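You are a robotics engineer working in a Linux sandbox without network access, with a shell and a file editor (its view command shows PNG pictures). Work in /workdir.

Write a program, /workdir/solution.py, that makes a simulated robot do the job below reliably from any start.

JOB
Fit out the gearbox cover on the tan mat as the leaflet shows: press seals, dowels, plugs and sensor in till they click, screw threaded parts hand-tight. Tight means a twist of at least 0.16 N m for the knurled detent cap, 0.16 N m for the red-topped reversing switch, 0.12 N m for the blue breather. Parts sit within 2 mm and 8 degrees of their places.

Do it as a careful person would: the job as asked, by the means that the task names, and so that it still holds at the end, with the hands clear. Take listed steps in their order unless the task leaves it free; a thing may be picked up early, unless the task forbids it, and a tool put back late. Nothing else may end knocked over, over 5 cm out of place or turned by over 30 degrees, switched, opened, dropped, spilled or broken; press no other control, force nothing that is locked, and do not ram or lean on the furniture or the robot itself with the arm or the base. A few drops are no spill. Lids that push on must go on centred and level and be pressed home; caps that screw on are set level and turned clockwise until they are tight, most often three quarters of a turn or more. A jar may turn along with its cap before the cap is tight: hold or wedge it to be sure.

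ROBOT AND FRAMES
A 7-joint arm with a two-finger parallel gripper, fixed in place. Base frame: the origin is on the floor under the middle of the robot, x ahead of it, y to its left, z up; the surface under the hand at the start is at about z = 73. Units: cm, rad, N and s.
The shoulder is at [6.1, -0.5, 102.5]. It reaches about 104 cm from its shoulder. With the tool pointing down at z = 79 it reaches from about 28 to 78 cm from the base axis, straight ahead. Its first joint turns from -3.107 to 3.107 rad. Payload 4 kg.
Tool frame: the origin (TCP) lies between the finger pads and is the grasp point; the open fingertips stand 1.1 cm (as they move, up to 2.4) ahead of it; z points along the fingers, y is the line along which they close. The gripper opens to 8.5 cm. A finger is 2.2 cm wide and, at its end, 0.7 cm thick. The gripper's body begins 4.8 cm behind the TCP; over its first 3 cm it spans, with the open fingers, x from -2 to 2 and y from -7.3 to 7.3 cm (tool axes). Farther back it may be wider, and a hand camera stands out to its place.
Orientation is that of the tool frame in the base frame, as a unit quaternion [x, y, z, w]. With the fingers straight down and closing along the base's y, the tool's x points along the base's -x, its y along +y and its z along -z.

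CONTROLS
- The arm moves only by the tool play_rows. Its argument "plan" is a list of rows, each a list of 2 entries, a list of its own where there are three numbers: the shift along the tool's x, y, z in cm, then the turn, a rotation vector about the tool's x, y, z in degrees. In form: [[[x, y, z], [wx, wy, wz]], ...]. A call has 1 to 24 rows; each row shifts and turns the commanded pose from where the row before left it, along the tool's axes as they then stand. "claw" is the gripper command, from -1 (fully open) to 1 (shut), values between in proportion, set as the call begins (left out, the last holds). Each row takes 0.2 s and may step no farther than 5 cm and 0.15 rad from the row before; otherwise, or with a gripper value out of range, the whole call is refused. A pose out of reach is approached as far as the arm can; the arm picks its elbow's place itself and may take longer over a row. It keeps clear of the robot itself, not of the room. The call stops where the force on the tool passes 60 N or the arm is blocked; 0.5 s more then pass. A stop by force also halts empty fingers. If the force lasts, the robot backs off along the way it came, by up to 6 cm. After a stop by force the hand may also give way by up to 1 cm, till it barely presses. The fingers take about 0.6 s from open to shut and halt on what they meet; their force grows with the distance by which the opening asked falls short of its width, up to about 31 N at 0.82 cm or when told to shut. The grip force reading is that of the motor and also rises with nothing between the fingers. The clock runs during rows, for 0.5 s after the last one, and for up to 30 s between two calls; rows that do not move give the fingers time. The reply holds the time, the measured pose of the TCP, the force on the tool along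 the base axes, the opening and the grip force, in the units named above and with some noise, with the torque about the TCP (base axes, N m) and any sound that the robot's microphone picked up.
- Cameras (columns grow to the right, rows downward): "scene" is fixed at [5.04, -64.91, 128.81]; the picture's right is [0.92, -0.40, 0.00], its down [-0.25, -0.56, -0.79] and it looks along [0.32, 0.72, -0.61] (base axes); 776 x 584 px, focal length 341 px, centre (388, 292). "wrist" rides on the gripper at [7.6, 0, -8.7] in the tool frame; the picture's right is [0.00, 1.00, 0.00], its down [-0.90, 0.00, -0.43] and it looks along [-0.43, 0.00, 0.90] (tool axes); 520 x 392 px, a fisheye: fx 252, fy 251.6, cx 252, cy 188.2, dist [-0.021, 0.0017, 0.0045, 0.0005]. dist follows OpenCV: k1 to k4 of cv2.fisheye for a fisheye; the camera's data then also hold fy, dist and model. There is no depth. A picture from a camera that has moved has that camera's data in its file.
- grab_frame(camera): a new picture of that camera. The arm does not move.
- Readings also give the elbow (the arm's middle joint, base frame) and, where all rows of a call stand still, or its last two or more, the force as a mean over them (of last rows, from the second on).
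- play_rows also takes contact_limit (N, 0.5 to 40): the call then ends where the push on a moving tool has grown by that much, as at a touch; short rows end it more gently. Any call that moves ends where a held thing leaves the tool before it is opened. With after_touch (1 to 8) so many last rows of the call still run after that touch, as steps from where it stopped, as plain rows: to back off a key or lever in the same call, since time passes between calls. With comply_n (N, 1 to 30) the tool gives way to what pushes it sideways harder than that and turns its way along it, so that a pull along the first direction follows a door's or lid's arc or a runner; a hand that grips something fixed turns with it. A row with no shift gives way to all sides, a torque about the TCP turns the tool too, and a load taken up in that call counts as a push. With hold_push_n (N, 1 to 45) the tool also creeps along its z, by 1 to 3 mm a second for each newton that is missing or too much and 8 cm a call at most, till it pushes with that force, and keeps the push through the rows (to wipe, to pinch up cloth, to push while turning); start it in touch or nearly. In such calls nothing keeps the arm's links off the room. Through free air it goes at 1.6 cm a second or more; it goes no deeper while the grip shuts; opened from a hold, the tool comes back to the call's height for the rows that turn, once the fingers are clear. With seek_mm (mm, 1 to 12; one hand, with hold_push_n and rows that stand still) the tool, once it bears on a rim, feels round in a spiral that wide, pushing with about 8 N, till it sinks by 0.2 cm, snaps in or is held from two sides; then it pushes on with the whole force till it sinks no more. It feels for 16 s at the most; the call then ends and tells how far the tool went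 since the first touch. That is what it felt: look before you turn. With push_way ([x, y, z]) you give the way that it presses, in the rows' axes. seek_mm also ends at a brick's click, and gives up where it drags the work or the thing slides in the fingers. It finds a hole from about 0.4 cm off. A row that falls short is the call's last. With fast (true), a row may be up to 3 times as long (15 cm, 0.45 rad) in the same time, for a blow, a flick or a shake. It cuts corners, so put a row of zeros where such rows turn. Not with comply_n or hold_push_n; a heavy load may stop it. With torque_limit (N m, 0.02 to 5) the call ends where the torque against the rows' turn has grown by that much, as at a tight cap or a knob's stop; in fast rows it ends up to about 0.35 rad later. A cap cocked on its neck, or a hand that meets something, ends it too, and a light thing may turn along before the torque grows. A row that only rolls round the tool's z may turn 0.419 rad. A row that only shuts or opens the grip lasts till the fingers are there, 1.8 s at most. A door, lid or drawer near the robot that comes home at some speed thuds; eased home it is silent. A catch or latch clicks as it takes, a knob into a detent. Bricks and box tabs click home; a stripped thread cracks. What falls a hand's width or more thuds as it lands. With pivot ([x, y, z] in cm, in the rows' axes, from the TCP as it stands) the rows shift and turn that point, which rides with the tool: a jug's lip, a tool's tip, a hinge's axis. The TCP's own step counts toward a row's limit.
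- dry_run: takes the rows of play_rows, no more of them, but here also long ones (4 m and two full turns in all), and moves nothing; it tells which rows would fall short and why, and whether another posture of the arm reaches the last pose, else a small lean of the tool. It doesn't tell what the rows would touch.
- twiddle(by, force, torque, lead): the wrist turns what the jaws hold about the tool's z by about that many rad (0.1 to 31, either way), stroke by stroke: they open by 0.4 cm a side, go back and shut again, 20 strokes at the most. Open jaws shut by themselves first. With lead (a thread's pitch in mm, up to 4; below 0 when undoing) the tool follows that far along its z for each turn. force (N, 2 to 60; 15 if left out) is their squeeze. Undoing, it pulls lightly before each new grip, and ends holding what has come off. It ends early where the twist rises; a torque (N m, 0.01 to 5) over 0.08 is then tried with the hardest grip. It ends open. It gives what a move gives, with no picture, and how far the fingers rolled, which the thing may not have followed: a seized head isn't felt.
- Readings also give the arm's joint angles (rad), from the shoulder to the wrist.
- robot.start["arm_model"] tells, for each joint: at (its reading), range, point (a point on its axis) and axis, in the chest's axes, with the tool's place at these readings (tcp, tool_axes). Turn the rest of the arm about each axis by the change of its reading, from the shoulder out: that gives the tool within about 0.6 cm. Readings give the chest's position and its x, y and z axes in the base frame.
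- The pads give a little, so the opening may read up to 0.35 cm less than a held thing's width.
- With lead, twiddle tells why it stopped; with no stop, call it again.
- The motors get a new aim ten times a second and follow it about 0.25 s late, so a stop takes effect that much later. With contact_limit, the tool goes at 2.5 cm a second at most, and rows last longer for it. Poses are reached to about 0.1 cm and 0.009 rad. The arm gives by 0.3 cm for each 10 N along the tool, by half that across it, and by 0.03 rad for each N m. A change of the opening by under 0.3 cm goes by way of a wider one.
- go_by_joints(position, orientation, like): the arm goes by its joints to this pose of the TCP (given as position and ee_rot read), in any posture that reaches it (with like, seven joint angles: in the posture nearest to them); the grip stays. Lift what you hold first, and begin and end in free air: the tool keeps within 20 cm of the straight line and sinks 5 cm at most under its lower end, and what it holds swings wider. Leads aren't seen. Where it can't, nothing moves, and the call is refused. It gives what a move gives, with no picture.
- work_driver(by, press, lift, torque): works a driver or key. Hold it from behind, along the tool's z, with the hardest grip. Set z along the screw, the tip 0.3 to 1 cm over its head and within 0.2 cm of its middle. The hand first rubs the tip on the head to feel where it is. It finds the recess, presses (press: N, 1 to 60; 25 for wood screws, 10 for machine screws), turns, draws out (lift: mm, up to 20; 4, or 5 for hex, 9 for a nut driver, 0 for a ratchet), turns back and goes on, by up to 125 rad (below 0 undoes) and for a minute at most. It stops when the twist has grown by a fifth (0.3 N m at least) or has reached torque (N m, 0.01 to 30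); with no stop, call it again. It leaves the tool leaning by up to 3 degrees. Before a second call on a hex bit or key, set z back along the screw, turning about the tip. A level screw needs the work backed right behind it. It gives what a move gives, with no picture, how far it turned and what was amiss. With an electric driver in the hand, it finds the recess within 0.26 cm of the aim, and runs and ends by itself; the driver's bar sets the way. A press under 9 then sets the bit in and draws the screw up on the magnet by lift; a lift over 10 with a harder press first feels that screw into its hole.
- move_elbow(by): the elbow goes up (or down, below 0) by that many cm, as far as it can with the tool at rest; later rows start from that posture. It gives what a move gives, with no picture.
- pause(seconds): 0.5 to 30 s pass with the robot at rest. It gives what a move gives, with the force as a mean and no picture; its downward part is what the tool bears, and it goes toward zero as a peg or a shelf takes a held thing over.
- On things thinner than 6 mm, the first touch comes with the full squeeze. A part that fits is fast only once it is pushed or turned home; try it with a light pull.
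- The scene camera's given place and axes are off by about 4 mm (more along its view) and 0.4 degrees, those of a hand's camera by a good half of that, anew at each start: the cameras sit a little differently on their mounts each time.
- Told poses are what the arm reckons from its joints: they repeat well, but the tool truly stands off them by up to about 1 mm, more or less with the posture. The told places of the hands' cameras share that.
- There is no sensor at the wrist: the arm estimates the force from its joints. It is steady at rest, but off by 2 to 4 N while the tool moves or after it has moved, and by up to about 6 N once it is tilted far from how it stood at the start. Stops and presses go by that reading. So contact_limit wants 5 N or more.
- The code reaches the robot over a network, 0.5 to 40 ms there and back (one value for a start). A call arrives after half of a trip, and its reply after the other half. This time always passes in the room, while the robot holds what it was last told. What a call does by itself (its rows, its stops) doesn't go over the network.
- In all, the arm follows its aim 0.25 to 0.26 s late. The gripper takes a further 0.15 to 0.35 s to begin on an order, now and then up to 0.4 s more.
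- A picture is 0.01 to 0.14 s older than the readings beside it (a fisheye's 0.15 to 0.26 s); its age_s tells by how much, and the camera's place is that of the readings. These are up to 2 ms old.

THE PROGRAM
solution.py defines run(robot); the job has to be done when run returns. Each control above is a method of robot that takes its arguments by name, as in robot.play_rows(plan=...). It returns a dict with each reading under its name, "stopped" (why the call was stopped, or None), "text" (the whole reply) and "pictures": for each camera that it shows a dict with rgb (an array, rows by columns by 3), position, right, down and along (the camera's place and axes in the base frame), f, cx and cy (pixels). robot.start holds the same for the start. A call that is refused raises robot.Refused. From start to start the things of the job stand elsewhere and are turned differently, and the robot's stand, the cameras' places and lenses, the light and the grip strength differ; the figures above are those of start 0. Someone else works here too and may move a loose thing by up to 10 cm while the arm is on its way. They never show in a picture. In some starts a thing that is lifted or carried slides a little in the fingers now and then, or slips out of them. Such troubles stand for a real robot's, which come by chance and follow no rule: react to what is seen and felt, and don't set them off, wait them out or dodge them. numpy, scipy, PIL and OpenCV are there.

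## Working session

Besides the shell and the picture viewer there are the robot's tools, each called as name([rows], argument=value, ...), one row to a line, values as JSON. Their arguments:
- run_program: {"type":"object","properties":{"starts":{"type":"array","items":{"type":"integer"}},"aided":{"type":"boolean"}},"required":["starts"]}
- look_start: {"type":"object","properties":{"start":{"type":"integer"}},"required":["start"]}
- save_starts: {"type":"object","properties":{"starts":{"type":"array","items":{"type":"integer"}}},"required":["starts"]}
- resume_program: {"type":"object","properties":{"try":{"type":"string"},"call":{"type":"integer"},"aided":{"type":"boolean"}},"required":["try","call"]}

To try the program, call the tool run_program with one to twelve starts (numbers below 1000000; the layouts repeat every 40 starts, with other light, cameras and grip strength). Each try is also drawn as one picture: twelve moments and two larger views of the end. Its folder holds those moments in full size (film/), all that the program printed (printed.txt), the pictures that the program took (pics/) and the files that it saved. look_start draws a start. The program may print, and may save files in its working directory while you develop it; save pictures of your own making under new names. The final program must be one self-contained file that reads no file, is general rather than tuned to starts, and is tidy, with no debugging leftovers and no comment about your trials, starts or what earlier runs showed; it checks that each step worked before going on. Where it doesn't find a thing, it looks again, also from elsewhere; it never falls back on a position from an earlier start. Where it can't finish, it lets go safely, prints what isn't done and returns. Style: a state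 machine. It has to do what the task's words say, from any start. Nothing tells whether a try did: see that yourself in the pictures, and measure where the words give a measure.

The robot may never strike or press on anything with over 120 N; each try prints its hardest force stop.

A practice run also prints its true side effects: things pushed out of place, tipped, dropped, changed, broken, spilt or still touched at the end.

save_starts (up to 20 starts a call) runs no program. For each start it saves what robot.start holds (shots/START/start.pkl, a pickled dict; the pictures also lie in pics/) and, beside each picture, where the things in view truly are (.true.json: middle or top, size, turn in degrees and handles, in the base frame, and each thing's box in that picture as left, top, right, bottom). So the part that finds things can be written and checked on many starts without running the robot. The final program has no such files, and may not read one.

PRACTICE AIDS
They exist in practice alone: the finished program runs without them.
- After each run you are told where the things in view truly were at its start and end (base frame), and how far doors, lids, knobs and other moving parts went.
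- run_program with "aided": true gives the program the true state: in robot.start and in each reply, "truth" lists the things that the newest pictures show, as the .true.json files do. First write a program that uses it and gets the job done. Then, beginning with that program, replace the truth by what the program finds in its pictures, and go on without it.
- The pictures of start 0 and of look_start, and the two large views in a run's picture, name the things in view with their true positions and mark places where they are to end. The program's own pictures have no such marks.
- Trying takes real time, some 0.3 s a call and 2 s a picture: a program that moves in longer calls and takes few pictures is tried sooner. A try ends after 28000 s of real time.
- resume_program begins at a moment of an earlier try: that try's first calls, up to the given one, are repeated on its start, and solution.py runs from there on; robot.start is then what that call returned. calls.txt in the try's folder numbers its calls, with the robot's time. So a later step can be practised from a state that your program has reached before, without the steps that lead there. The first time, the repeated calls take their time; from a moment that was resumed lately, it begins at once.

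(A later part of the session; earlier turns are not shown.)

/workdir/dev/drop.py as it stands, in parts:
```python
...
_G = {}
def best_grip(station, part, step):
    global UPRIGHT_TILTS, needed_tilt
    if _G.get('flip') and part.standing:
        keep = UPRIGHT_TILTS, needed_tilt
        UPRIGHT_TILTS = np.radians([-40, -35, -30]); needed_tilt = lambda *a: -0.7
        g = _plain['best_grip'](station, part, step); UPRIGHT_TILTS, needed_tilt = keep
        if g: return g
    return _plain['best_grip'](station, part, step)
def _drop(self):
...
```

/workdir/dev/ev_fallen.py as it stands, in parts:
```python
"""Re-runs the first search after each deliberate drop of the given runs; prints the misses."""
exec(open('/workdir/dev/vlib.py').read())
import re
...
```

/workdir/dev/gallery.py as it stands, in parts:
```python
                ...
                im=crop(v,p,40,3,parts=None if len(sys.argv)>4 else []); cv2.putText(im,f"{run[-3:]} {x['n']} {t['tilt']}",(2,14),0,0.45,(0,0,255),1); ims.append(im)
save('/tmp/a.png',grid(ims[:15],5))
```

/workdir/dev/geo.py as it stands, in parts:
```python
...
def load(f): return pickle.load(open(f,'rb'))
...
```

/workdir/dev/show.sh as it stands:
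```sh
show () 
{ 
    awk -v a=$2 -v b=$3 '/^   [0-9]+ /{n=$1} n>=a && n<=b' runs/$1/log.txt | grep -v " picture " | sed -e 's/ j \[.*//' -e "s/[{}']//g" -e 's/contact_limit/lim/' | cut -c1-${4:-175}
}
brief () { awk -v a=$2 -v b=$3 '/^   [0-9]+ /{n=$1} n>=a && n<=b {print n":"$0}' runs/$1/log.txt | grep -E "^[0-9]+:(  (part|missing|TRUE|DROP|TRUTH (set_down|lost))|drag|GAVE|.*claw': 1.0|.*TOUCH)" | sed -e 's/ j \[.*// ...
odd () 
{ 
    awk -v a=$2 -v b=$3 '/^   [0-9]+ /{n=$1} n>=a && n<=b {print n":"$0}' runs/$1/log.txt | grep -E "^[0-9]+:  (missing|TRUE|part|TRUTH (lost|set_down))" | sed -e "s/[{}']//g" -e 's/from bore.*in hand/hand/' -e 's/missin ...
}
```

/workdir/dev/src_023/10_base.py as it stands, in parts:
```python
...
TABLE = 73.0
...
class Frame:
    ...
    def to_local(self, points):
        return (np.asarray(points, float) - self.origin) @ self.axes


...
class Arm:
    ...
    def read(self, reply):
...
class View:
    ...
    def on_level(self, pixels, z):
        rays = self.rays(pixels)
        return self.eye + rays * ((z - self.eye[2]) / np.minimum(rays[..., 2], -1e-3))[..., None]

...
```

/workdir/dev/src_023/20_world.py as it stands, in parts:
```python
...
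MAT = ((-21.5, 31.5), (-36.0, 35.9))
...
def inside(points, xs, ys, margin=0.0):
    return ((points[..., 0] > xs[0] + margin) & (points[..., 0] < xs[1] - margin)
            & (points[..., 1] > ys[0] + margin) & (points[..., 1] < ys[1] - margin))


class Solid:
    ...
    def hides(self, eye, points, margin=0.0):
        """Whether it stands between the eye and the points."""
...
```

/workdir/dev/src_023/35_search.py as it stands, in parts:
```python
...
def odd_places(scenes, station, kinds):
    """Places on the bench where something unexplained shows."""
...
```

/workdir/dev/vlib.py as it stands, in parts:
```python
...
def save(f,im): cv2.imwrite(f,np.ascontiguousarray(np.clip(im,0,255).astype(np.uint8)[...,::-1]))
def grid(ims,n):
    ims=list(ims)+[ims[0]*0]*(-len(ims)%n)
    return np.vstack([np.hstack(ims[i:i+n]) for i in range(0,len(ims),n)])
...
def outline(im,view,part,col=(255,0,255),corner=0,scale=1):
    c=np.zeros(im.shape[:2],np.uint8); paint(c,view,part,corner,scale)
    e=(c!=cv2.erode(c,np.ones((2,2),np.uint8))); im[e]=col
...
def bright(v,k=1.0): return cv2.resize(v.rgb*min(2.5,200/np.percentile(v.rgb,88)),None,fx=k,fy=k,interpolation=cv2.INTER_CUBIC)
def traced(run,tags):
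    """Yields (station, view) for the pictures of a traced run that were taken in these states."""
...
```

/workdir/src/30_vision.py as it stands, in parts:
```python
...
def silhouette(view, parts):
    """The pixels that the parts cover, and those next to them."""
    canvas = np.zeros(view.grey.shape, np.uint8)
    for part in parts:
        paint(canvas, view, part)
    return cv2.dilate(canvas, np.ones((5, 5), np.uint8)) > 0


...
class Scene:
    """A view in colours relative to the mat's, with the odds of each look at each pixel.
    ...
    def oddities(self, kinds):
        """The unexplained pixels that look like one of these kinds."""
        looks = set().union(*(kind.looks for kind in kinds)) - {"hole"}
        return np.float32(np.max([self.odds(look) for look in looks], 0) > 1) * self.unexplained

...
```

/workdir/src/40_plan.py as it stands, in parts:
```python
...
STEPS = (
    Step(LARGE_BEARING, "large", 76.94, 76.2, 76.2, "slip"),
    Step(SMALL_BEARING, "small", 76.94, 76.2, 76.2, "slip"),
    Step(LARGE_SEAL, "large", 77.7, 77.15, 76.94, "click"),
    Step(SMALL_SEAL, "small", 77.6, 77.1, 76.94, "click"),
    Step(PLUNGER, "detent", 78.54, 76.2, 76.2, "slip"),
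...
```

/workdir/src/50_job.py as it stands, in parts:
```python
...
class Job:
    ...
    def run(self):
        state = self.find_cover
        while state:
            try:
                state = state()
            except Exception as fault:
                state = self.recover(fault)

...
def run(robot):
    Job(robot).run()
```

run_program(starts=[180,181,183,184,186,187,189,190,191,192], aided=true)

```text
start 180: the program ran to its end; ended at 2519 s after 1216 calls; force stops 0; side effects: none; picture: runs/024_start180/film.png
truly, at the start (base frame, cm): large ball bearing middle [29.7, 34.0, 73.8], turned -134.0 degrees; small ball bearing middle [56.2, 7.0, 73.7], turned 73.0 degrees; detent plunger middle [33.6, 21.7, 74.9], turned -78.0 degrees; green detent spring middle [61.7, -1.2, 74.3], turned 165.0 degrees; large oil seal middle [42.2, 61.3, 73.6], turned 46.0 degrees; small oil seal middle [68.7, -0.9, 73.6], turned -47.0 degrees; hollow dowel middle [47.0, 53.4, 74.1], turned -120.0 degrees; hollow dowel middle [63.2, 9.6, 74.1], turned -179.0 degrees; yellow port plug middle [24.0, 42.1, 73.8], turned 97.0 degrees; yellow port plug middle [42.2, 48.0, 73.8], turned 44.0 degrees; yellow port plug middle [43.5, 16.4, 73.8], turned 30.0 degrees; knurled detent cap middle [18.7, 38.2, 74.3], turned 34.0 degrees; black speed sensor middle [72.5, 4.3, 75.2], turned 115.0 degrees; red-topped reversing switch middle [83.3, 15.8, 74.6], turned 102.0 degrees; blue breather middle [51.2, 11.1, 74.7], turned -49.0 degrees
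truly, at the end (base frame, cm): large ball bearing middle [48.5, 32.7, 77.0], turned -155.0 degrees; small ball bearing middle [55.8, 29.9, 76.9], turned 104.0 degrees; large oil seal middle [48.5, 32.7, 77.5], turned 27.0 degrees; small oil seal middle [55.9, 29.8, 77.5], turned 5.0 degrees; hollow dowel middle [41.5, 31.2, 77.3], turned -126.0 degrees; hollow dowel middle [67.7, 21.4, 77.3], turned 56.0 degrees; yellow port plug middle [49.6, 23.9, 77.3], turned 30.0 degrees; yellow port plug middle [45.4, 27.0, 77.3], turned 24.0 degrees; yellow port plug middle [54.7, 35.2, 77.3], turned 72.0 degrees; knurled detent cap middle [61.4, 26.6, 79.2], turned -6.0 degrees; black speed sensor middle [55.3, 21.9, 78.6], turned -45.0 degrees; red-topped reversing switch middle [58.8, 14.7, 78.4], turned 21.0 degrees; blue breather middle [62.4, 20.2, 78.8], turned -52.0 degrees; gearbox cover leaflet middle [71.4, 39.9, 86.3], turned -45.0 degrees
All parts are fitted.

start 181: the program ran to its end; ended at 2056 s after 986 calls; force stops 0; side effects: none; picture: runs/024_start181/film.png
truly, at the start (base frame, cm): large ball bearing middle [40.6, 49.2, 73.8], turned -58.0 degrees; small ball bearing middle [52.6, -15.3, 73.7], turned 54.0 degrees; detent plunger middle [46.5, 3.3, 74.9], turned -1.0 degrees; green detent spring middle [51.5, 36.9, 74.3], turned 37.0 degrees; large oil seal middle [68.4, 45.5, 73.6], turned -130.0 degrees; small oil seal middle [41.0, 20.9, 73.6], turned -44.0 degrees; hollow dowel middle [63.9, 38.5, 74.1], turned -128.0 degrees; hollow dowel middle [40.9, -4.1, 74.1], turned 83.0 degrees; yellow port plug middle [39.5, 29.6, 73.8], turned 163.0 degrees; yellow port plug middle [40.4, 37.3, 73.8], turned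 -117.0 degrees; yellow port plug middle [51.3, 50.4, 73.8], turned 147.0 degrees; knurled detent cap middle [56.5, 37.2, 74.3], turned -108.0 degrees; black speed sensor middle [70.2, -14.2, 75.2], turned 80.0 degrees; red-topped reversing switch middle [42.3, 9.5, 74.6], turned 54.0 degrees; blue breather middle [36.4, 9.5, 74.7], turned 163.0 degrees; bronze planet bush middle [42.0, 60.0, 74.2], turned 125.0 degrees
truly, at the end (base frame, cm): large ball bearing middle [57.4, 23.8, 77.0], turned -66.0 degrees; small ball bearing middle [60.6, 16.6, 76.9], turned 76.0 degrees; large oil seal middle [57.4, 23.8, 77.5], turned 164.0 degrees; small oil seal middle [60.6, 16.6, 77.5], turned -151.0 degrees; hollow dowel middle [63.1, 2.3, 77.4], turned -165.0 degrees; hollow dowel middle [51.4, 27.7, 77.3], turned 120.0 degrees; yellow port plug middle [39.1, 29.2, 73.8], turned 162.0 degrees; yellow port plug middle [58.8, 39.8, 73.8], turned -47.0 degrees; yellow port plug middle [63.6, 21.2, 77.3], turned 120.0 degrees; knurled detent cap middle [62.2, 10.4, 79.2], turned 116.0 degrees; black speed sensor middle [54.6, 11.4, 78.6], turned -90.0 degrees; red-topped reversing switch middle [52.0, 3.8, 78.4], turned 70.0 degrees; blue breather middle [58.4, 5.2, 78.8], turned 157.0 degrees; gearbox cover leaflet middle [78.6, 18.5, 86.3], turned -90.0 degrees; planet gear middle [54.5, 59.0, 74.2], turned -3.0 degrees; sun shaft bearing middle [63.5, 58.5, 73.6], turned -173.0 degrees
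Not done: yellow port plug (port 2): it took too many tries.
Not done: yellow port plug (port 3): it took too many tries.

start 183: the program ran to its end; ended at 1932 s after 911 calls; force stops 0; side effects: none; picture: runs/024_start183/film.png
truly, at the start (base frame, cm): large ball bearing middle [51.0, 67.3, 73.8], turned 43.0 degrees; small ball bearing middle [35.3, 32.5, 73.7], turned 129.0 degrees; detent plunger middle [44.5, 29.5, 74.9], turned 101.0 degrees; green detent spring middle [58.5, 12.7, 74.3], turned -103.0 degrees; large oil seal middle [41.9, 50.7, 73.6], turned -168.0 degrees; small oil seal middle [72.3, 9.3, 73.6], turned 0.0 degrees; hollow dowel middle [45.5, 23.7, 74.1], turned 114.0 degrees; hollow dowel middle [51.3, 22.1, 74.1], turned -144.0 degrees; yellow port plug middle [35.1, 42.8, 73.8], turned -154.0 degrees; yellow port plug middle [24.9, 41.1, 73.8], turned 67.0 degrees; yellow port plug middle [16.8, 45.3, 73.8], turned 163.0 degrees; knurled detent cap middle [33.6, 54.5, 74.3], turned -169.0 degrees; black speed sensor middle [79.4, 14.1, 75.2], turned 125.0 degrees; red-topped reversing switch middle [51.1, 15.6, 74.6], turned 20.0 degrees; blue breather middle [83.5, 22.2, 74.7], turned 66.0 degrees
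truly, at the end (base frame, cm): large ball bearing middle [48.5, 39.8, 77.0], turned 44.0 degrees; small ball bearing middle [55.9, 36.9, 76.9], turned 116.0 degrees; large oil seal middle [48.5, 39.7, 77.5], turned -157.0 degrees; small oil seal middle [55.9, 36.9, 77.5], turned -6.0 degrees; hollow dowel middle [41.5, 38.3, 77.4], turned 122.0 degrees; hollow dowel middle [67.7, 28.5, 77.3], turned -99.0 degrees; yellow port plug middle [45.4, 34.1, 77.3], turned -171.0 degrees; yellow port plug middle [49.6, 31.0, 77.3], turned -117.0 degrees; yellow port plug middle [54.7, 42.3, 77.3], turned 154.0 degrees; knurled detent cap middle [61.4, 33.6, 79.2], turned 46.0 degrees; black speed sensor middle [55.3, 29.0, 78.6], turned -45.0 degrees; red-topped reversing switch middle [58.8, 21.8, 78.4], turned -150.0 degrees; blue breather middle [62.4, 27.3, 78.8], turned -139.0 degrees; gearbox cover leaflet middle [71.6, 47.8, 86.3], turned -45.0 degrees
All parts are fitted.

start 184: the program ran to its end; ended at 2700 s after 1351 calls; force stops 0; side effects: none; picture: runs/024_start184/film.png
truly, at the start (base frame, cm): large ball bearing middle [26.5, 28.5, 73.8], turned -21.0 degrees; small ball bearing middle [54.3, -3.5, 73.7], turned 101.0 degrees; detent plunger middle [39.8, 7.6, 74.9], turned 86.0 degrees; green detent spring middle [55.6, 3.8, 74.3], turned 124.0 degrees; large oil seal middle [38.0, 36.2, 73.6], turned -60.0 degrees; small oil seal middle [66.3, -14.8, 73.6], turned -136.0 degrees; hollow dowel middle [40.2, 42.5, 74.1], turned -178.0 degrees; hollow dowel middle [43.5, 12.6, 74.1], turned 87.0 degrees; yellow port plug middle [45.1, 46.4, 73.8], turned -36.0 degrees; yellow port plug middle [33.8, 14.0, 73.8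], turned -40.0 degrees; yellow port plug middle [35.6, 19.1, 73.8], turned -36.0 degrees; knurled detent cap middle [32.5, 25.4, 74.3], turned -42.0 degrees; black speed sensor middle [79.9, 6.4, 75.2], turned -1.0 degrees; red-topped reversing switch middle [89.6, 15.2, 74.6], turned -15.0 degrees; blue breather middle [79.8, -3.6, 74.7], turned 131.0 degrees; gearbox cover leaflet middle [69.7, 34.3, 86.3], turned -45.0 degrees
truly, at the end (base frame, cm): large ball bearing middle [51.0, 30.7, 77.0], turned 17.0 degrees; small ball bearing middle [55.9, 22.7, 76.9], turned 120.0 degrees; large oil seal middle [47.7, 29.4, 78.0], turned 38.0 degrees; small oil seal middle [55.9, 22.8, 77.5], turned 131.0 degrees; hollow dowel middle [67.7, 14.3, 77.4], turned 140.0 degrees; hollow dowel middle [41.5, 24.1, 77.3], turned 112.0 degrees; yellow port plug middle [54.7, 28.1, 77.3], turned 58.0 degrees; yellow port plug middle [45.4, 19.9, 77.3], turned -41.0 degrees; yellow port plug middle [49.6, 16.8, 77.3], turned 168.0 degrees; knurled detent cap middle [61.4, 19.5, 79.2], turned 25.0 degrees; black speed sensor middle [55.3, 14.8, 78.6], turned -44.0 degrees; red-topped reversing switch middle [58.8, 7.6, 78.4], turned 134.0 degrees; blue breather middle [62.4, 13.1, 78.8], turned -135.0 degrees; gearbox cover leaflet middle [69.7, 34.3, 86.3], turned -45.0 degrees
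Not done: large oil seal (large): it is stuck in its bore.

start 186: the program ran to its end; ended at 1489 s after 663 calls; force stops 0; side effects: none; picture: runs/024_start186/film.png
truly, at the start (base frame, cm): large ball bearing middle [49.0, 66.6, 73.8], turned 150.0 degrees; small ball bearing middle [42.4, 27.0, 73.7], turned -74.0 degrees; detent plunger middle [64.1, 5.1, 74.9], turned 128.0 degrees; green detent spring middle [65.2, 20.8, 74.3], turned 17.0 degrees; large oil seal middle [38.3, 59.0, 73.6], turned 1.0 degrees; small oil seal middle [71.9, 11.3, 73.6], turned -47.0 degrees; hollow dowel middle [44.4, 32.5, 74.1], turned 122.0 degrees; hollow dowel middle [62.9, 17.3, 74.1], turned 157.0 degrees; yellow port plug middle [33.0, 41.9, 73.8], turned -149.0 degrees; yellow port plug middle [25.3, 50.3, 73.8], turned 37.0 degrees; yellow port plug middle [53.7, 20.9, 73.8], turned -56.0 degrees; knurled detent cap middle [34.4, 49.0, 74.3], turned -35.0 degrees; black speed sensor middle [49.2, 30.9, 75.2], turned -74.0 degrees; red-topped reversing switch middle [88.8, 25.5, 74.6], turned 119.0 degrees; blue breather middle [64.8, 12.9, 74.7], turned -123.0 degrees; gearbox cover leaflet middle [74.7, 51.1, 86.3], turned -44.0 degrees
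truly, at the end (base frame, cm): large ball bearing middle [55.7, 45.7, 77.8], turned 170.0 degrees; small ball bearing middle [59.4, 40.5, 76.9], turned -72.0 degrees; large oil seal middle [38.3, 59.0, 73.6], turned 1.0 degrees; small oil seal middle [59.4, 40.4, 77.5], turned -15.0 degrees; hollow dowel middle [45.1, 41.8, 77.3], turned 129.0 degrees; hollow dowel middle [70.3, 41.3, 74.2], turned 17.0 degrees; yellow port plug middle [33.0, 41.9, 73.8], turned -149.0 degrees; yellow port plug middle [25.3, 50.3, 73.8], turned 37.0 degrees; yellow port plug middle [53.7, 20.9, 73.8], turned -56.0 degrees; knurled detent cap middle [64.9, 37.2, 79.2], turned -67.0 degrees; black speed sensor middle [58.8, 32.5, 78.6], turned -45.0 degrees; red-topped reversing switch middle [62.4, 25.3, 78.4], turned 151.0 degrees; blue breather middle [65.9, 30.8, 78.8], turned 29.0 degrees; gearbox cover leaflet middle [74.7, 51.1, 86.3], turned -44.0 degrees
Fault: best_grip() got an unexpected keyword argument 'tight'
Fault: best_grip() got an unexpected keyword argument 'tight'
Fault: best_grip() got an unexpected keyword argument 'tight'
Fault: best_grip() got an unexpected keyword argument 'tight'
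Fault: best_grip() got an unexpected keyword argument 'tight'
Fault: best_grip() got an unexpected keyword argument 'tight'
Not done: large ball bearing (large): it was not found.
Not done: large oil seal (large): the part below it is not in.
Not done: hollow dowel (dowel 2): the work was broken off.
Not done: yellow port plug (port 1): the work was broken off.
Not done: yellow port plug (port 2): the work was broken off.
Not done: yellow port plug (port 3): the work was broken off.

start 187: the program ran to its end; ended at 2176 s after 1039 calls; force stops 0; side effects: none; picture: runs/024_start187/film.png
truly, at the start (base frame, cm): large ball bearing middle [30.4, 37.8, 73.8], turned 68.0 degrees; small ball bearing middle [54.9, 5.5, 73.7], turned 16.0 degrees; detent plunger middle [41.9, 16.4, 74.9], turned -3.0 degrees; green detent spring middle [36.6, 25.1, 74.3], turned -61.0 degrees; large oil seal middle [25.0, 54.7, 73.6], turned 167.0 degrees; small oil seal middle [60.1, 0.7, 73.6], turned -165.0 degrees; hollow dowel middle [38.3, 42.7, 74.1], turned -124.0 degrees; hollow dowel middle [71.0, 14.6, 74.1], turned 34.0 degrees; yellow port plug middle [30.7, 47.5, 73.8], turned 43.0 degrees; yellow port plug middle [20.7, 42.0, 73.8], turned -4.0 degrees; yellow port plug middle [43.6, 22.4, 73.8], turned 102.0 degrees; knurled detent cap middle [35.9, 55.3, 74.3], turned -87.0 degrees; black speed sensor middle [30.5, 24.1, 75.2], turned 52.0 degrees; red-topped reversing switch middle [47.0, 13.8, 74.6], turned 176.0 degrees; blue breather middle [71.2, 6.2, 74.7], turned -1.0 degrees
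truly, at the end (base frame, cm): large ball bearing middle [45.0, 36.2, 77.0], turned 22.0 degrees; large oil seal middle [45.0, 36.2, 77.5], turned 33.0 degrees; small oil seal middle [52.3, 33.4, 77.5], turned -161.0 degrees; hollow dowel middle [64.2, 25.0, 77.3], turned -6.0 degrees; hollow dowel middle [38.0, 34.7, 77.3], turned 129.0 degrees; yellow port plug middle [51.2, 38.7, 77.3], turned 52.0 degrees; yellow port plug middle [41.9, 30.5, 77.3], turned -36.0 degrees; yellow port plug middle [46.1, 27.4, 77.3], turned 91.0 degrees; knurled detent cap middle [57.8, 30.1, 79.2], turned -125.0 degrees; black speed sensor middle [15.4, 9.8, 5.6], turned -23.0 degrees; red-topped reversing switch middle [55.3, 18.2, 78.4], turned -153.0 degrees; blue breather middle [58.8, 23.7, 78.8], turned 103.0 degrees; gearbox cover leaflet middle [67.6, 44.1, 86.3], turned -46.0 degrees
Not done: black speed sensor (sensor): it was not found.

start 189: the program ran to its end; ended at 2104 s after 1035 calls; force stops 0; side effects: none; picture: runs/024_start189/film.png
truly, at the start (base frame, cm): large ball bearing middle [32.0, 39.9, 73.8], turned -117.0 degrees; small ball bearing middle [64.1, -5.7, 73.7], turned 156.0 degrees; detent plunger middle [84.7, 12.3, 74.9], turned -49.0 degrees; green detent spring middle [42.4, 20.8, 74.3], turned -70.0 degrees; large oil seal middle [34.2, 26.3, 73.6], turned -84.0 degrees; small oil seal middle [79.2, 7.1, 73.6], turned 108.0 degrees; hollow dowel middle [55.1, 8.7, 74.1], turned 41.0 degrees; hollow dowel middle [40.5, 30.9, 74.1], turned -10.0 degrees; yellow port plug middle [27.2, 34.0, 73.8], turned 33.0 degrees; yellow port plug middle [43.7, 39.7, 73.8], turned 48.0 degrees; yellow port plug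 middle [64.6, 4.3, 73.8], turned 60.0 degrees; knurled detent cap middle [49.0, 61.1, 74.3], turned -160.0 degrees; black speed sensor middle [75.5, 14.9, 75.2], turned 21.0 degrees; red-topped reversing switch middle [51.7, 5.4, 74.6], turned 62.0 degrees; blue breather middle [72.1, -1.5, 74.7], turned 26.0 degrees; bronze planet bush middle [15.6, 43.8, 74.2], turned 170.0 degrees
truly, at the end (base frame, cm): large ball bearing middle [52.0, 29.1, 77.0], turned -53.0 degrees; small ball bearing middle [59.4, 26.3, 76.9], turned -178.0 degrees; large oil seal middle [52.0, 29.1, 77.5], turned -92.0 degrees; small oil seal middle [59.4, 26.3, 77.5], turned 155.0 degrees; hollow dowel middle [71.3, 17.9, 77.4], turned -171.0 degrees; hollow dowel middle [45.0, 27.6, 77.3], turned -17.0 degrees; yellow port plug middle [48.9, 23.5, 77.3], turned 18.0 degrees; yellow port plug middle [58.3, 31.7, 77.3], turned 63.0 degrees; yellow port plug middle [53.2, 20.4, 77.3], turned 79.0 degrees; knurled detent cap middle [64.9, 23.0, 79.2], turned 46.0 degrees; black speed sensor middle [58.8, 18.4, 78.6], turned -45.0 degrees; red-topped reversing switch middle [62.4, 11.2, 78.4], turned -162.0 degrees; blue breather middle [65.9, 16.7, 78.8], turned 49.0 degrees; gearbox cover leaflet middle [73.4, 38.1, 86.3], turned -43.0 degrees
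All parts are fitted.

start 190: the program ran to its end; ended at 2000 s after 943 calls; force stops 0; side effects: none; picture: runs/024_start190/film.png
truly, at the start (base frame, cm): large ball bearing middle [25.1, 46.3, 73.8], turned -110.0 degrees; small ball bearing middle [55.4, 5.2, 73.7], turned -97.0 degrees; detent plunger middle [57.8, 0.3, 74.9], turned 65.0 degrees; green detent spring middle [25.4, 29.6, 74.3], turned -60.0 degrees; large oil seal middle [26.3, 59.7, 73.6], turned -155.0 degrees; small oil seal middle [65.3, 6.2, 73.6], turned -153.0 degrees; hollow dowel middle [42.4, 11.7, 74.1], turned 39.0 degrees; hollow dowel middle [68.6, 16.8, 74.1], turned 51.0 degrees; yellow port plug middle [12.3, 50.1, 73.8], turned -177.0 degrees; yellow port plug middle [22.9, 26.1, 73.8], turned -48.0 degrees; yellow port plug middle [18.3, 32.0, 73.8], turned -70.0 degrees; knurled detent cap middle [36.7, 62.3, 74.3], turned -121.0 degrees; black speed sensor middle [36.0, 16.7, 75.2], turned -15.0 degrees; red-topped reversing switch middle [57.5, 19.5, 74.6], turned 41.0 degrees; blue breather middle [76.0, 27.7, 74.7], turned -40.0 degrees; gearbox cover leaflet middle [58.4, 46.0, 86.3], turned -44.0 degrees
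truly, at the end (base frame, cm): large ball bearing middle [37.9, 36.2, 77.0], turned -69.0 degrees; large oil seal middle [37.9, 36.2, 77.5], turned 110.0 degrees; small oil seal middle [45.3, 33.4, 77.5], turned 139.0 degrees; hollow dowel middle [57.1, 25.0, 77.3], turned -42.0 degrees; hollow dowel middle [30.9, 34.7, 77.3], turned 90.0 degrees; yellow port plug middle [42.1, 34.8, 77.9], turned 80.0 degrees; yellow port plug middle [44.1, 38.7, 77.3], turned -45.0 degrees; yellow port plug middle [34.8, 30.5, 77.3], turned -97.0 degrees; knurled detent cap middle [50.8, 30.1, 79.2], turned 173.0 degrees; black speed sensor middle [44.7, 25.5, 78.6], turned -45.0 degrees; red-topped reversing switch middle [48.2, 18.2, 78.4], turned 90.0 degrees; blue breather middle [51.8, 23.8, 78.8], turned -162.0 degrees; gearbox cover leaflet middle [58.4, 46.0, 86.3], turned -44.0 degrees
Fault: best_grip() got an unexpected keyword argument 'tight'
Fault: best_grip() got an unexpected keyword argument 'tight'
Fault: best_grip() got an unexpected keyword argument 'tight'
Fault: best_grip() got an unexpected keyword argument 'tight'
Fault: best_grip() got an unexpected keyword argument 'tight'
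Fault: best_grip() got an unexpected keyword argument 'tight'
Not done: yellow port plug (port 3): the work was broken off.

start 191: the program ran to its end; ended at 482 s after 169 calls; force stops 0; side effects: none; picture: runs/024_start191/film.png
truly, at the start (base frame, cm): large ball bearing middle [51.6, 39.1, 73.8], turned 69.0 degrees; small ball bearing middle [55.1, 2.5, 73.7], turned -168.0 degrees; detent plunger middle [44.1, 15.1, 74.9], turned 32.0 degrees; green detent spring middle [32.5, 26.5, 74.3], turned -127.0 degrees; large oil seal middle [38.6, 30.7, 73.6], turned -52.0 degrees; small oil seal middle [85.4, -1.1, 73.6], turned -94.0 degrees; hollow dowel middle [30.1, 37.9, 74.1], turned -124.0 degrees; hollow dowel middle [48.4, 13.3, 74.1], turned 72.0 degrees; yellow port plug middle [46.8, 33.2, 73.8], turned 128.0 degrees; yellow port plug middle [33.1, 19.9, 73.8], turned 97.0 degrees; yellow port plug middle [60.2, -1.5, 73.8], turned 139.0 degrees; knurled detent cap middle [37.7, 45.2, 74.3], turned -143.0 degrees; black speed sensor middle [55.6, 11.2, 75.2], turned -140.0 degrees; red-topped reversing switch middle [46.0, 9.4, 74.6], turned -120.0 degrees; blue breather middle [77.4, -7.1, 74.7], turned 171.0 degrees; bronze planet bush middle [19.1, 40.3, 74.2], turned 170.0 degrees
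truly, at the end (base frame, cm): large ball bearing middle [55.6, 25.5, 76.9], turned 63.0 degrees; small ball bearing middle [55.1, 2.5, 73.7], turned -168.0 degrees; detent plunger middle [44.1, 15.1, 74.9], turned 32.0 degrees; green detent spring middle [32.5, 26.5, 74.3], turned -127.0 degrees; large oil seal middle [38.6, 30.7, 73.6], turned -52.0 degrees; small oil seal middle [85.4, -1.1, 73.6], turned -94.0 degrees; hollow dowel middle [30.1, 37.9, 74.1], turned -124.0 degrees; hollow dowel middle [48.4, 13.3, 74.1], turned 72.0 degrees; yellow port plug middle [46.8, 33.2, 73.8], turned 128.0 degrees; yellow port plug middle [33.1, 19.9, 73.8], turned 97.0 degrees; yellow port plug middle [60.2, -1.5, 73.8], turned 139.0 degrees; knurled detent cap middle [37.7, 45.2, 74.3], turned -143.0 degrees; black speed sensor middle [55.6, 11.2, 75.2], turned -140.0 degrees; red-topped reversing switch middle [46.0, 9.4, 74.6], turned -120.0 degrees; blue breather middle [77.4, -7.1, 74.7], turned 171.0 degrees; gearbox cover leaflet middle [76.8, 34.3, 86.3], turned -45.0 degrees
Fault: best_grip() got an unexpected keyword argument 'tight'
Fault: best_grip() got an unexpected keyword argument 'tight'
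Fault: best_grip() got an unexpected keyword argument 'tight'
Fault: best_grip() got an unexpected keyword argument 'tight'
Fault: best_grip() got an unexpected keyword argument 'tight'
Fault: best_grip() got an unexpected keyword argument 'tight'
Not done: small ball bearing (small): the work was broken off.
Not done: large oil seal (large): the work was broken off.
Not done: small oil seal (small): the work was broken off.
Not done: detent plunger (detent): the work was broken off.
Not done: green detent spring (detent): the work was broken off.
Not done: knurled detent cap (detent): the work was broken off.
Not done: blue breather (vent): the work was broken off.
Not done: red-topped reversing switch (switch): the work was broken off.
Not done: black speed sensor (sensor): the work was broken off.
Not done: hollow dowel (dowel 1): the work was broken off.
Not done: hollow dowel (dowel 2): the work was broken off.
Not done: yellow port plug (port 1): the work was broken off.
Not done: yellow port plug (port 2): the work was broken off.
Not done: yellow port plug (port 3): the work was broken off.

start 192: the program ran to its end; ended at 2369 s after 1161 calls; force stops 0; side effects: ec seal small on the floor; picture: runs/024_start192/film.png
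truly, at the start (base frame, cm): large ball bearing middle [45.1, 44.7, 73.8], turned 176.0 degrees; small ball bearing middle [39.9, 14.0, 73.7], turned -55.0 degrees; detent plunger middle [69.3, 3.7, 74.9], turned -159.0 degrees; green detent spring middle [33.4, 23.1, 74.3], turned 110.0 degrees; large oil seal middle [30.5, 44.4, 73.6], turned -10.0 degrees; small oil seal middle [62.9, -2.1, 73.6], turned -53.0 degrees; hollow dowel middle [39.5, 59.8, 74.1], turned 34.0 degrees; hollow dowel middle [75.2, 7.9, 74.1], turned -13.0 degrees; yellow port plug middle [27.8, 35.7, 73.8], turned 119.0 degrees; yellow port plug middle [44.8, 9.3, 73.8], turned 79.0 degrees; yellow port plug middle [30.9, 27.1, 73.8], turned -178.0 degrees; knurled detent cap middle [34.7, 33.2, 74.3], turned -131.0 degrees; black speed sensor middle [80.1, 17.1, 75.2], turned 136.0 degrees; red-topped reversing switch middle [53.2, 5.9, 74.6], turned 175.0 degrees; blue breather middle [49.8, 13.8, 74.7], turned -45.0 degrees; planet gear middle [21.6, 55.5, 74.2], turned 42.0 degrees
truly, at the end (base frame, cm): large ball bearing middle [48.5, 32.7, 77.0], turned 58.0 degrees; small ball bearing middle [55.9, 29.9, 76.9], turned -32.0 degrees; large oil seal middle [48.5, 32.7, 77.5], turned -39.0 degrees; hollow dowel middle [67.7, 21.4, 77.3], turned -12.0 degrees; hollow dowel middle [41.5, 31.2, 77.3], turned 23.0 degrees; yellow port plug middle [45.4, 27.0, 77.3], turned 93.0 degrees; yellow port plug middle [54.7, 35.2, 77.4], turned 100.0 degrees; yellow port plug middle [49.6, 23.9, 77.3], turned -76.0 degrees; knurled detent cap middle [61.4, 26.6, 79.2], turned -79.0 degrees; black speed sensor middle [55.3, 21.9, 78.6], turned -45.0 degrees; red-topped reversing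 switch middle [58.8, 14.7, 78.4], turned 20.0 degrees; blue breather middle [62.4, 20.2, 78.8], turned -18.0 degrees; gearbox cover leaflet middle [67.5, 44.1, 86.3], turned -45.0 degrees
Not done: small oil seal (small): it was not found.
```

```bash
cd /workdir; sed -i "s/^def best_grip(station, part, step):/def best_grip(station, part, step, tight=False):/; s/^    return _plain\['best_grip'\](station, part, step)/    return _plain['best_grip'](station, part, step, tight)/" dev/drop.py; python dev/drops.py 'runs/024_*' | cut -c1-200
```

```text
== 024_start180
  small oil seal @108 cover z73.6/180: insp (re inspect)* OK .
   detent spring @364 cover z73.7/90: insp re inspect OK .
  blue breather @476 flip z74.3/90: insp re inspect OK .
  k speed sensor @809 bore z77.5/133: re inspect re inspect OK .
  hollow dowel @935 bore z74.1/0: OK .
  hollow dowel @1040 bore z73.7/90: insp re inspect re inspect OK .
== 024_start181
  large oil seal @186 bore z77.8/22: re inspect OK .
  small oil seal @260 bore z77.9/19: approach pick out inspect OK .
  detent plunger @355 cover z76.8/97: re inspect OK .
  led detent cap @453 flip z74.3/0: insp OK .
  hollow dowel @595 cover z73.7/90: OK .
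  hollow dowel @678 bore z78.4/180: approach pick out inspect OK .
  llow port plug @758 cover z77.7/77: re inspect OK .
== 024_start183
  large oil seal @101 flip z73.6/180: insp re inspect OK .
  led detent cap @273 flip z74.3/0: insp OK .
  blue breather @341 flip z74.3/90: insp re inspect OK .
  versing switch @435 bore z74.4/84: insp re inspect re inspect OK .
  k speed sensor @541 cover z74.1/101: insp re inspect OK .
  hollow dowel @662 bore z73.7/90: insp approach approach re inspect OK .
  llow port plug @752 bore z73.8/180: OK .
== 024_start184
  e ball bearing @34 bore z77.0/0: .
  l ball bearing @103 bore z76.9/0: .
  large oil seal @174 bore z78.1/11: approach pick out inspect OK lost search insp OK press retake take_out lost search re inspect OK press retake out inspect OK press retake out inspect 
  detent plunger @606 bore z76.8/97: re inspect re inspect OK .
  led detent cap @727 flip z74.6/90: insp re inspect re inspect approach search insp OK .
  blue breather @859 flip z74.3/90: insp re inspect OK .
  versing switch @966 bore z74.3/90: insp re inspect re inspect OK .
  llow port plug @1146 bore z78.1/78: approach pick out inspect OK out inspect OK .
  llow port plug @1256 bore z77.0/180: re inspect OK .
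== 024_start186
  e ball bearing @56 cover z77.9/6: <it was not found>
  detent plunger @185 cover z73.6/97: insp approach re inspect re inspect OK .
  led detent cap @313 cover z77.5/0: re inspect OK .
  blue breather @391 bore z74.1/70: insp re inspect re inspect OK .
  hollow dowel @638 cover z74.2/144: insp approach sweep <Traceback (most recent> approach sweep <Traceback (most recent> approach sweep <Traceback (most recent> approach sweep <Traceback
== 024_start187
  e ball bearing @56 bore z77.0/0: .
  l ball bearing @126 bore z76.9/0: .
  large oil seal @193 cover z76.9/0: re inspect OK .
   detent spring @334 cover z73.7/90: insp re inspect re inspect OK .
  led detent cap @435 bore z74.6/90: insp (re inspect)* OK .
  blue breather @584 bore z74.6/88: insp re inspect re inspect OK .
  k speed sensor @723 cover z74.4/117: press search <it was not found>
  hollow dowel @835 bore z73.7/90: OK .
== 024_start189
  e ball bearing @32 bore z77.7/0: re lost search re inspect OK .
  detent plunger @279 bore z74.0/80: insp approach pick grasp search insp re inspect re inspect OK .
  led detent cap @436 flip z74.6/90: insp re inspect OK .
  versing switch @552 bore z74.3/90: insp re inspect OK .
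  hollow dowel @805 bore z73.7/90: insp re inspect re inspect OK .
  llow port plug @941 bore z77.1/5: re inspect OK .
== 024_start190
  e ball bearing @32 cover z77.8/25: re inspect OK .
  l ball bearing @107 bore z76.9/0: approach pick out inspect OK .
  large oil seal @182 flip unseen: insp re inspect OK .
  small oil seal @269 bore z77.8/24: approach pick grasp search re inspect OK .
   detent spring @409 bore z73.7/90: insp re inspect re inspect OK .
  blue breather @542 flip z74.1/70: insp re inspect re inspect OK .
  hollow dowel @724 bore z76.9/90: re lost search OK .
  llow port plug @920 cover z77.9/116: approach sweep <Traceback (most recent> approach sweep <Traceback (most recent> approach sweep <Traceback (most recent> approach sweep <Traceback (mos
== 024_start191
  e ball bearing @57 bore z77.0/0: .
== 024_start192
  e ball bearing @35 cover z73.8/0: OK .
  small oil seal @145 flip z73.6/180: insp re inspect search <it was not found>
  detent plunger @258 cover z76.8/97: re lost search insp re inspect approach pick carry lost search insp approach pick grasp search insp re inspect approach pick grasp search insp approac
   detent spring @546 bore z73.7/90: insp re inspect re inspect OK .
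  led detent cap @644 flip z74.3/0: insp OK .
  blue breather @710 bore z74.1/70: insp re inspect OK .
  versing switch @826 flip z74.3/90: insp re inspect OK .
  llow port plug @1039 flip z73.8/0: OK .
  llow port plug @1096 bore z78.0/0: re inspect OK .
```

```bash
cd /workdir; . dev/show.sh; echo ---184; brief 024_start184 34 130 170 | head -40; echo ---191; odd 024_start191 57 170 260 | head -20
```

```text
---184
34:  DROP bore at [48.2 25.6 82. ] local [-0.   9.1 82. ] tilt 5
38:  TRUTH lost [48.5, 25.6, 77.0] yaw -14.0 tilt 0 z [76.2, 77.7] hand off [-0.3   0.11  4.94]
87:  missing [large ball bearing] odd []
91:   91 t218 11 lim: 6 p[48.51, 25.54, 80.05] f[-1, 0, -1] w3.15 g0.0 stopped in row 11: TOUCH
96:  part [54.28 -3.51 73.  ] axis [0. 0. 1.] q 1.73 grip cost 0.00 w 3.5 open 5.0 tilt 0
101:   101 t228 3 claw: 1.0 p[54.27, -3.49, 76.07] f[-2, -1, -1] w3.36 g22.6 
103:  DROP bore at [55.7 22.3 82. ] local [ 3.   1.4 82. ] tilt 0
107:  TRUTH lost [55.9, 22.8, 76.9] yaw 121.0 tilt 0 z [76.2, 77.6] hand off [ 0.29 -0.49  4.77]
---191
61:  TRUTH lost [55.6, 25.5, 77.0] yaw 63.0 tilt 0 z [76.2, 77.7] hand off [-0.32 -0.7   5.29]
109:  missing [large ball bearing, small ball bearing, small oil seal, detent plunger, red-topped reversing switch, black speed sensor, hollow dowel, yellow port plug] odd []
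162:  missing [small oil seal, red-topped reversing switch, yellow port plug] odd [(detent plung, [102.0, 19.6, 73.6], [0.92, 0.38, -0.12], 348, 256), (hollow dowel, [95.6, 22.0, 73.7], [0.6, 0.8, 0.0], 135, 181)]
162:  TRUE [([55.1, 2.5, 73.7], 0)]
166:  missing [small oil seal, red-topped reversing switch, yellow port plug] odd [(detent plung, [102.0, 19.6, 73.6], [0.92, 0.38, -0.12], 348, 256), (hollow dowel, [95.6, 22.0, 73.7], [0.6, 0.8, 0.0], 135, 181), (small ball b, [100.1, 24.4, 77.7], [0.54, 0.7
166:  TRUE [([55.1, 2.5, 73.7], 0)]
```

```bash
cd /workdir; . dev/show.sh; python dev/sum.py 'runs/024_start181' | tail -3 | cut -c1-300; odd 024_start181 800 900 200 | head -24; echo ---186; odd 024_start186 56 160 200 | head
```

```text
  yellow port plug/port 1 @747: approach approach pick carry lost search re inspect OK seek press done
  yellow port plug/port 2 @825: (approach inspect)* approach <GAVE UP it took too many tries>
  yellow port plug/port 3 @905: (approach inspect)* approach <GAVE UP it took too many tries>
801:  part [51.21 50.41 73.  ] axis [0. 0. 1.] q 2.21 grip cost 0.00 w 2.96 open 4.5 tilt 0
829:   []
829:  TRUE [([39.1, 29.2, 73.8], 0), ([58.8, 39.8, 73.8], 0), ([63.6, 21.2, 77.3], 0)]
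833:   []
833:  TRUE [([39.1, 29.2, 73.8], 0), ([58.8, 39.8, 73.8], 0), ([63.6, 21.2, 77.3], 0)]
837:   []
837:  TRUE [([39.1, 29.2, 73.8], 0), ([58.8, 39.8, 73.8], 0), ([63.6, 21.2, 77.3], 0)]
841:   []
841:  TRUE [([39.1, 29.2, 73.8], 0), ([58.8, 39.8, 73.8], 0), ([63.6, 21.2, 77.3], 0)]
845:   []
845:  TRUE [([39.1, 29.2, 73.8], 0), ([58.8, 39.8, 73.8], 0), ([63.6, 21.2, 77.3], 0)]
849:   []
849:  TRUE [([39.1, 29.2, 73.8], 0), ([58.8, 39.8, 73.8], 0), ([63.6, 21.2, 77.3], 0)]
853:   []
853:  TRUE [([39.1, 29.2, 73.8], 0), ([58.8, 39.8, 73.8], 0), ([63.6, 21.2, 77.3], 0)]
857:   []
857:  TRUE [([39.1, 29.2, 73.8], 0), ([58.8, 39.8, 73.8], 0), ([63.6, 21.2, 77.3], 0)]
861:   []
861:  TRUE [([39.1, 29.2, 73.8], 0), ([58.8, 39.8, 73.8], 0), ([63.6, 21.2, 77.3], 0)]
865:   []
865:  TRUE [([39.1, 29.2, 73.8], 0), ([58.8, 39.8, 73.8], 0), ([63.6, 21.2, 77.3], 0)]
869:   []
869:  TRUE [([39.1, 29.2, 73.8], 0), ([58.8, 39.8, 73.8], 0), ([63.6, 21.2, 77.3], 0)]
873:   []
---186
56:  TRUTH set_down [55.8, 70.9, 76.7] yaw 160.0 tilt 0 z [76.0, 77.5] hand off [-0.07 -0.03 -0.  ]
61:  TRUTH lost [56.2, 44.9, 77.9] yaw 172.0 tilt 6 z [76.8, 78.9] hand off [-1.62 -0.1   3.21]
111:   []
113:  part [42.43 26.85 73.  ] axis [0. 0. 1.] q 1.69 grip cost 0.00 w 3.5 open 5.0 tilt 0
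138:  part [71.98 11.19 73.  ] axis [-0. -0.  1.] q 1.91 grip cost 0.08 w 4.5 open 6.0 tilt 0
```

```bash
cd /workdir; export OMP_NUM_THREADS=1; . dev/show.sh; show 024_start191 24 112 150 | grep -E "missing|stopped|^[a-z]" | cut -c1-220; cat > /tmp/a.py <<'E'
exec(open('/workdir/dev/vlib.py').read())
ims=[]
for st,v in traced('/workdir/runs/024_start191',('search',)):
    if v.x['n']>110: break
    im=bright(v).astype(np.float32)
    for p in st.loose+st.bosses: outline(im,v,p)
    cv2.putText(im,f"{v.x['n']} {len(st.loose)}",(2,24),0,0.9,(0,0,255),2); ims.append(cv2.resize(im,None,fx=.55,fy=.55,interpolation=cv2.INTER_AREA))
print(len(ims),st.leaflet.offsets, pickle.load(open('/workdir/runs/024_start191/data.pkl','rb'))['leaflet'])
save('/tmp/a.png',grid(ims[:16],4))
E
python /tmp/a.py
```

```text
  missing [small ball bearing, small oil seal, detent plunger, red-topped reversing switch, black speed sensor, hollow dowel, yellow port plug] odd []
next_step  sw -0 tilt 12
choose large ball bearing/large sw -0 tilt 12
approach large ball bearing/large sw -0 tilt 12
pick large ball bearing/large sw 0 tilt -0
grasp large ball bearing/large sw -0 tilt -0
lift large ball bearing/large sw -0 tilt -0
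carry large ball bearing/large sw -0 tilt -0
lost large ball bearing/large sw 11 tilt 9
search large ball bearing/large sw 11 tilt 9
  missing [large ball bearing, small ball bearing, small oil seal, detent plunger, red-topped reversing switch, black speed sensor, hollow dowel, yell
press large ball bearing/large sw 0 tilt 12
23 [-23.03638403  88.04669469  51.18600382  -9.18600382  99.5       ] (np.float64(11.64864864864865), np.float64(-0.12371134020618513), np.float64(0.0), 21.0)
```

View /tmp/a.png

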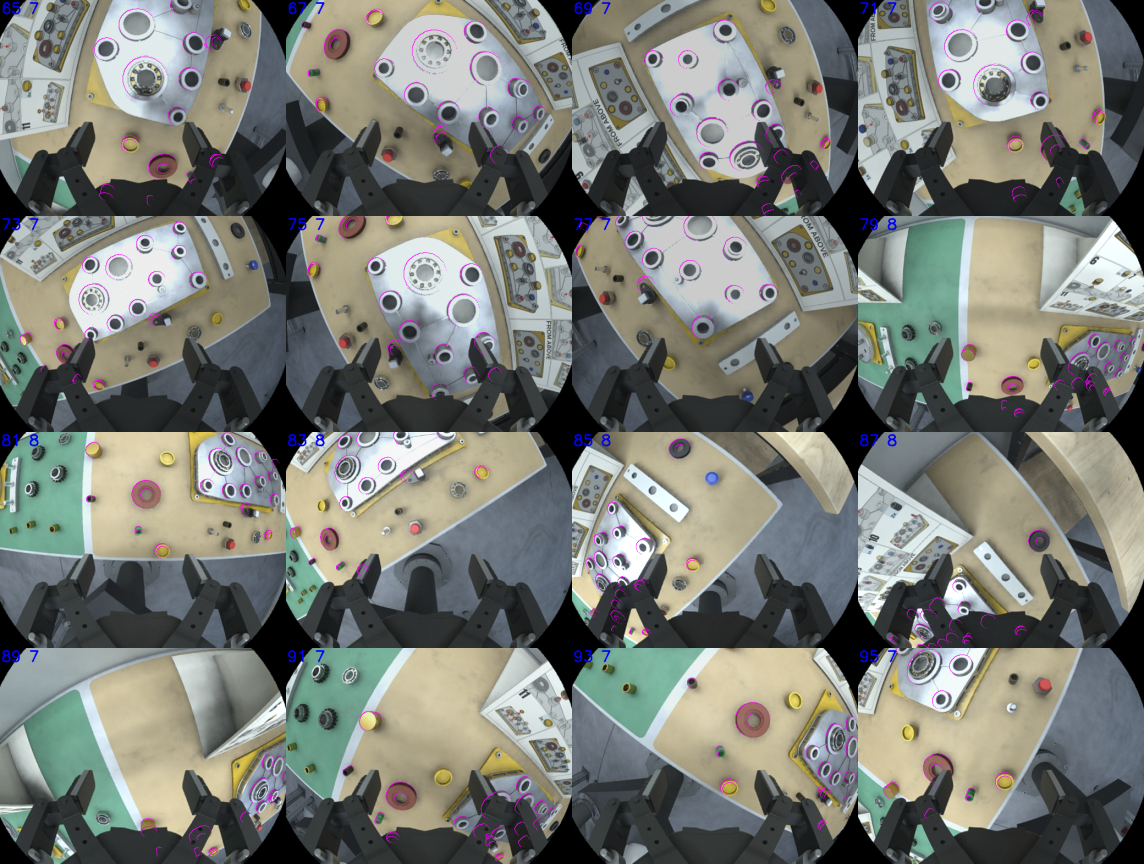

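```bash
cd /workdir; export OMP_NUM_THREADS=1; cat > /tmp/a.py <<'E'
exec(open('/workdir/dev/vlib.py').read())
L=list(traced('/workdir/runs/024_start191',('survey',)))
st=L[0][0]; st.loose=[]; sc=[Scene(v,st) for _,v in L[:10]]
print(len(L), L[0][1].rgb.mean((0,1)))
want=[s.kind for s in STEPS]
pl=odd_places(sc,st,want); print(len(pl),[tuple(st.cover.to_local(p)[:2].round().astype(int).tolist()) for p in pl])
ims=[]
for s in sc[:1]+sc[5:]:
    o=s.oddities(want); im=bright(s.view).astype(np.float32); im[o>0]=im[o>0]*.5+np.array([127,0,127]); ims.append(cv2.resize(im,None,fx=.7,fy=.7))
save('/tmp/a.png',grid(ims,3))
E
python /tmp/a.py
```

```text
21 [139.39288 142.06061 136.38037]
60 [(13, -33), (28, -29), (26, -28), (1, -27), (29, -27), (24, -25), (27, -24), (12, -30), (2, -31), (22, -24), (12, -28), (7, 22), (7, -26), (4, -17), (11, -24), (-2, -25), (29, -33), (4, -26), (-16, -7), (1, 35), (24, -31), (-9, 23), (15, -30), (22, -29), (1, -18), (7, -33), (19, -27), (-1, 20), (-1, -34), (10, -32), (21, -32), (29, -23), (-20, 21), (-16, -14), (15, -26), (16, -34), (18, -24), (-7, -2), (26, -33), (5, 5), (5, -29), (22, -34), (9, -30), (2, -24), (19, -34), (-7, 26), (-11, -2), (6, -3), (5, -34), (24, -23), (-9, -20), (9, -27), (17, -31), (-8, -32), (-1, -2), (7, -18), (16, -23), (1, 10), (-10, -5), (-4, -24)]
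```

View /tmp/a.png

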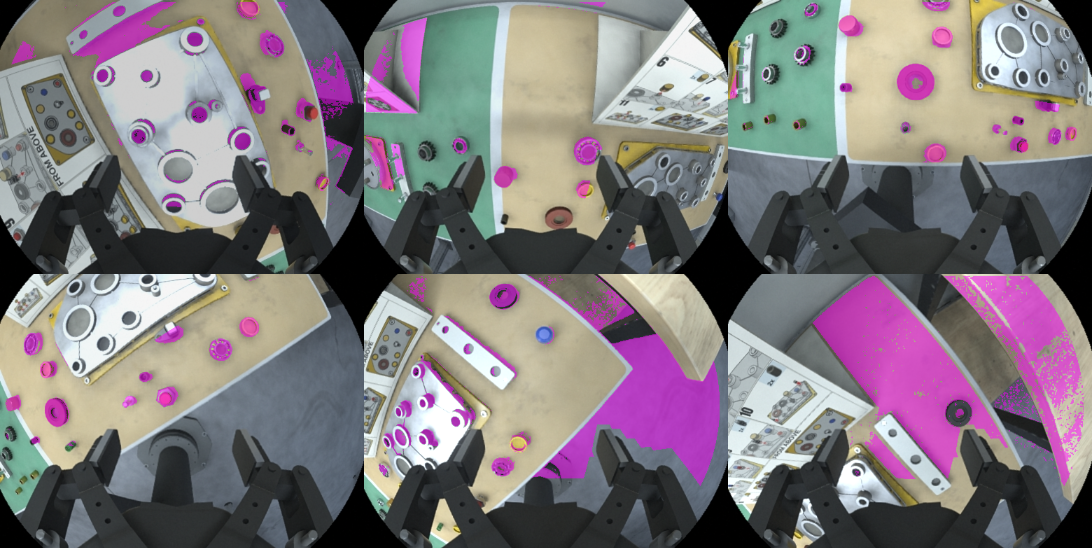

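```bash
cd /workdir; export OMP_NUM_THREADS=1; cat > /tmp/a.py <<'E'
exec(open('/workdir/dev/vlib.py').read())
from multiprocessing import Pool
def one(run):
    try: L=[x for x in traced(run,('survey',))][:10]
    except Exception as e: return None
    out=[]
    for st,v in L:
        px=np.stack(np.meshgrid(np.arange(520),np.arange(392)),-1); table=v.on_level(px,TABLE); local=st.cover.to_local(table)
        cov=silhouette(v,st.bosses)
        for s in st.fixtures: cov|=s.hides(v.eye,table,0.2)
        lf=st.leaflet.hides(v.eye,table,0.3); on=(v.free>0)&~cov&inside(local,*MAT,0.5)
        rgb=cv2.GaussianBlur(v.rgb,(0,0),0.6)+1; hue=np.log(rgb[...,[0,2]]/rgb[...,[1]])
        m=np.median(hue[on&~lf],0); w=np.median(hue[on&lf],0) if (on&lf).sum()>3000 else [np.nan]*2
        out.append([*m,*w,(on&~lf).sum()/on.sum(),(on&~lf).sum()])
    return run.split('/')[-1],np.array(out)
with Pool(2) as P: R=[r for r in P.map(one,sorted(glob.glob('/workdir/runs/01[789]_*')+glob.glob('/workdir/runs/02*_start*'))) if r]
pickle.dump(R,open('/tmp/hue.pkl','wb'))
A=np.array([np.nanmedian(r[1],0) for r in R]); print(len(R))
for j,n in enumerate(('mat r','mat b','white r','white b','share')): print(n,np.nanpercentile(A[:,j],[0,2,10,50,90,98,100]).round(3))
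print('min per view r',sorted((round(r[1][:,0].min(),3),r[0][-8:]) for r in R)[:8])
print('max per view b',sorted((round(r[1][:,1].max(),3),r[0][-8:]) for r in R)[-5:])
print('white min b',sorted((round(np.nanmin(r[1][:,3]),3),r[0][-8:]) for r in R)[:5])
print('share',np.percentile(np.concatenate([r[1][:,4] for r in R]),[0,2,10,50]).round(2), np.percentile(np.concatenate([r[1][:,5] for r in R]),[0,2,10,50]))
print([r[1].round(2) for r in R if '191' in r[0]][0][:,:5])
E
time python /tmp/a.py 2>&1 | grep -v Warn
```

```text
88
mat r [0.048 0.064 0.102 0.14  0.18  0.199 0.248]
mat b [-0.331 -0.307 -0.296 -0.239 -0.19  -0.182 -0.176]
white r [-0.052 -0.036  0.001  0.036  0.076  0.095  0.14 ]
white b [-0.128 -0.109 -0.095 -0.042  0.002  0.008  0.022]
share [0.597 0.604 0.612 0.639 0.685 0.734 0.739]
min per view r [(np.float64(0.042), 'start191'), (np.float64(0.044), 'start155'), (np.float64(0.06), 'start244'), (np.float64(0.072), 'start215'), (np.float64(0.077), 'start212'), (np.float64(0.081), 'start201'), (np.float64(0.092), '_start53'), (np.float64(0.095), 'start190')]
max per view b [(np.float64(-0.171), 'start237'), (np.float64(-0.17), 'start190'), (np.float64(-0.168), 'start262'), (np.float64(-0.161), 'start205'), (np.float64(-0.157), 'start162')]
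white min b [(np.float64(-0.139), 'start134'), (np.float64(-0.128), 'start100'), (np.float64(-0.124), 'start151'), (np.float64(-0.118), 'start105'), (np.float64(-0.114), '_start45')]
share [0.39 0.53 0.55 0.65] [22040.   29671.62 31770.7  39804.5 ]
[[ 0.05 -0.18 -0.05  0.01  0.64]
 [ 0.05 -0.19 -0.05  0.    0.59]
 [ 0.05 -0.19 -0.05 -0.    0.76]
 [ 0.05 -0.19 -0.05  0.    0.54]
 [ 0.05 -0.19 -0.05  0.01  0.65]
 [ 0.05 -0.19 -0.05 -0.01  0.61]
 [ 0.05 -0.19   nan   nan  1.  ]
 [ 0.05 -0.19   nan   nan  0.96]
 [ 0.04 -0.17 -0.05  0.    0.81]
 [ 0.04 -0.18 -0.06  0.01  0.62]]
real	0m47.527s
user	1m22.:00s
sys	0m5.246s
```

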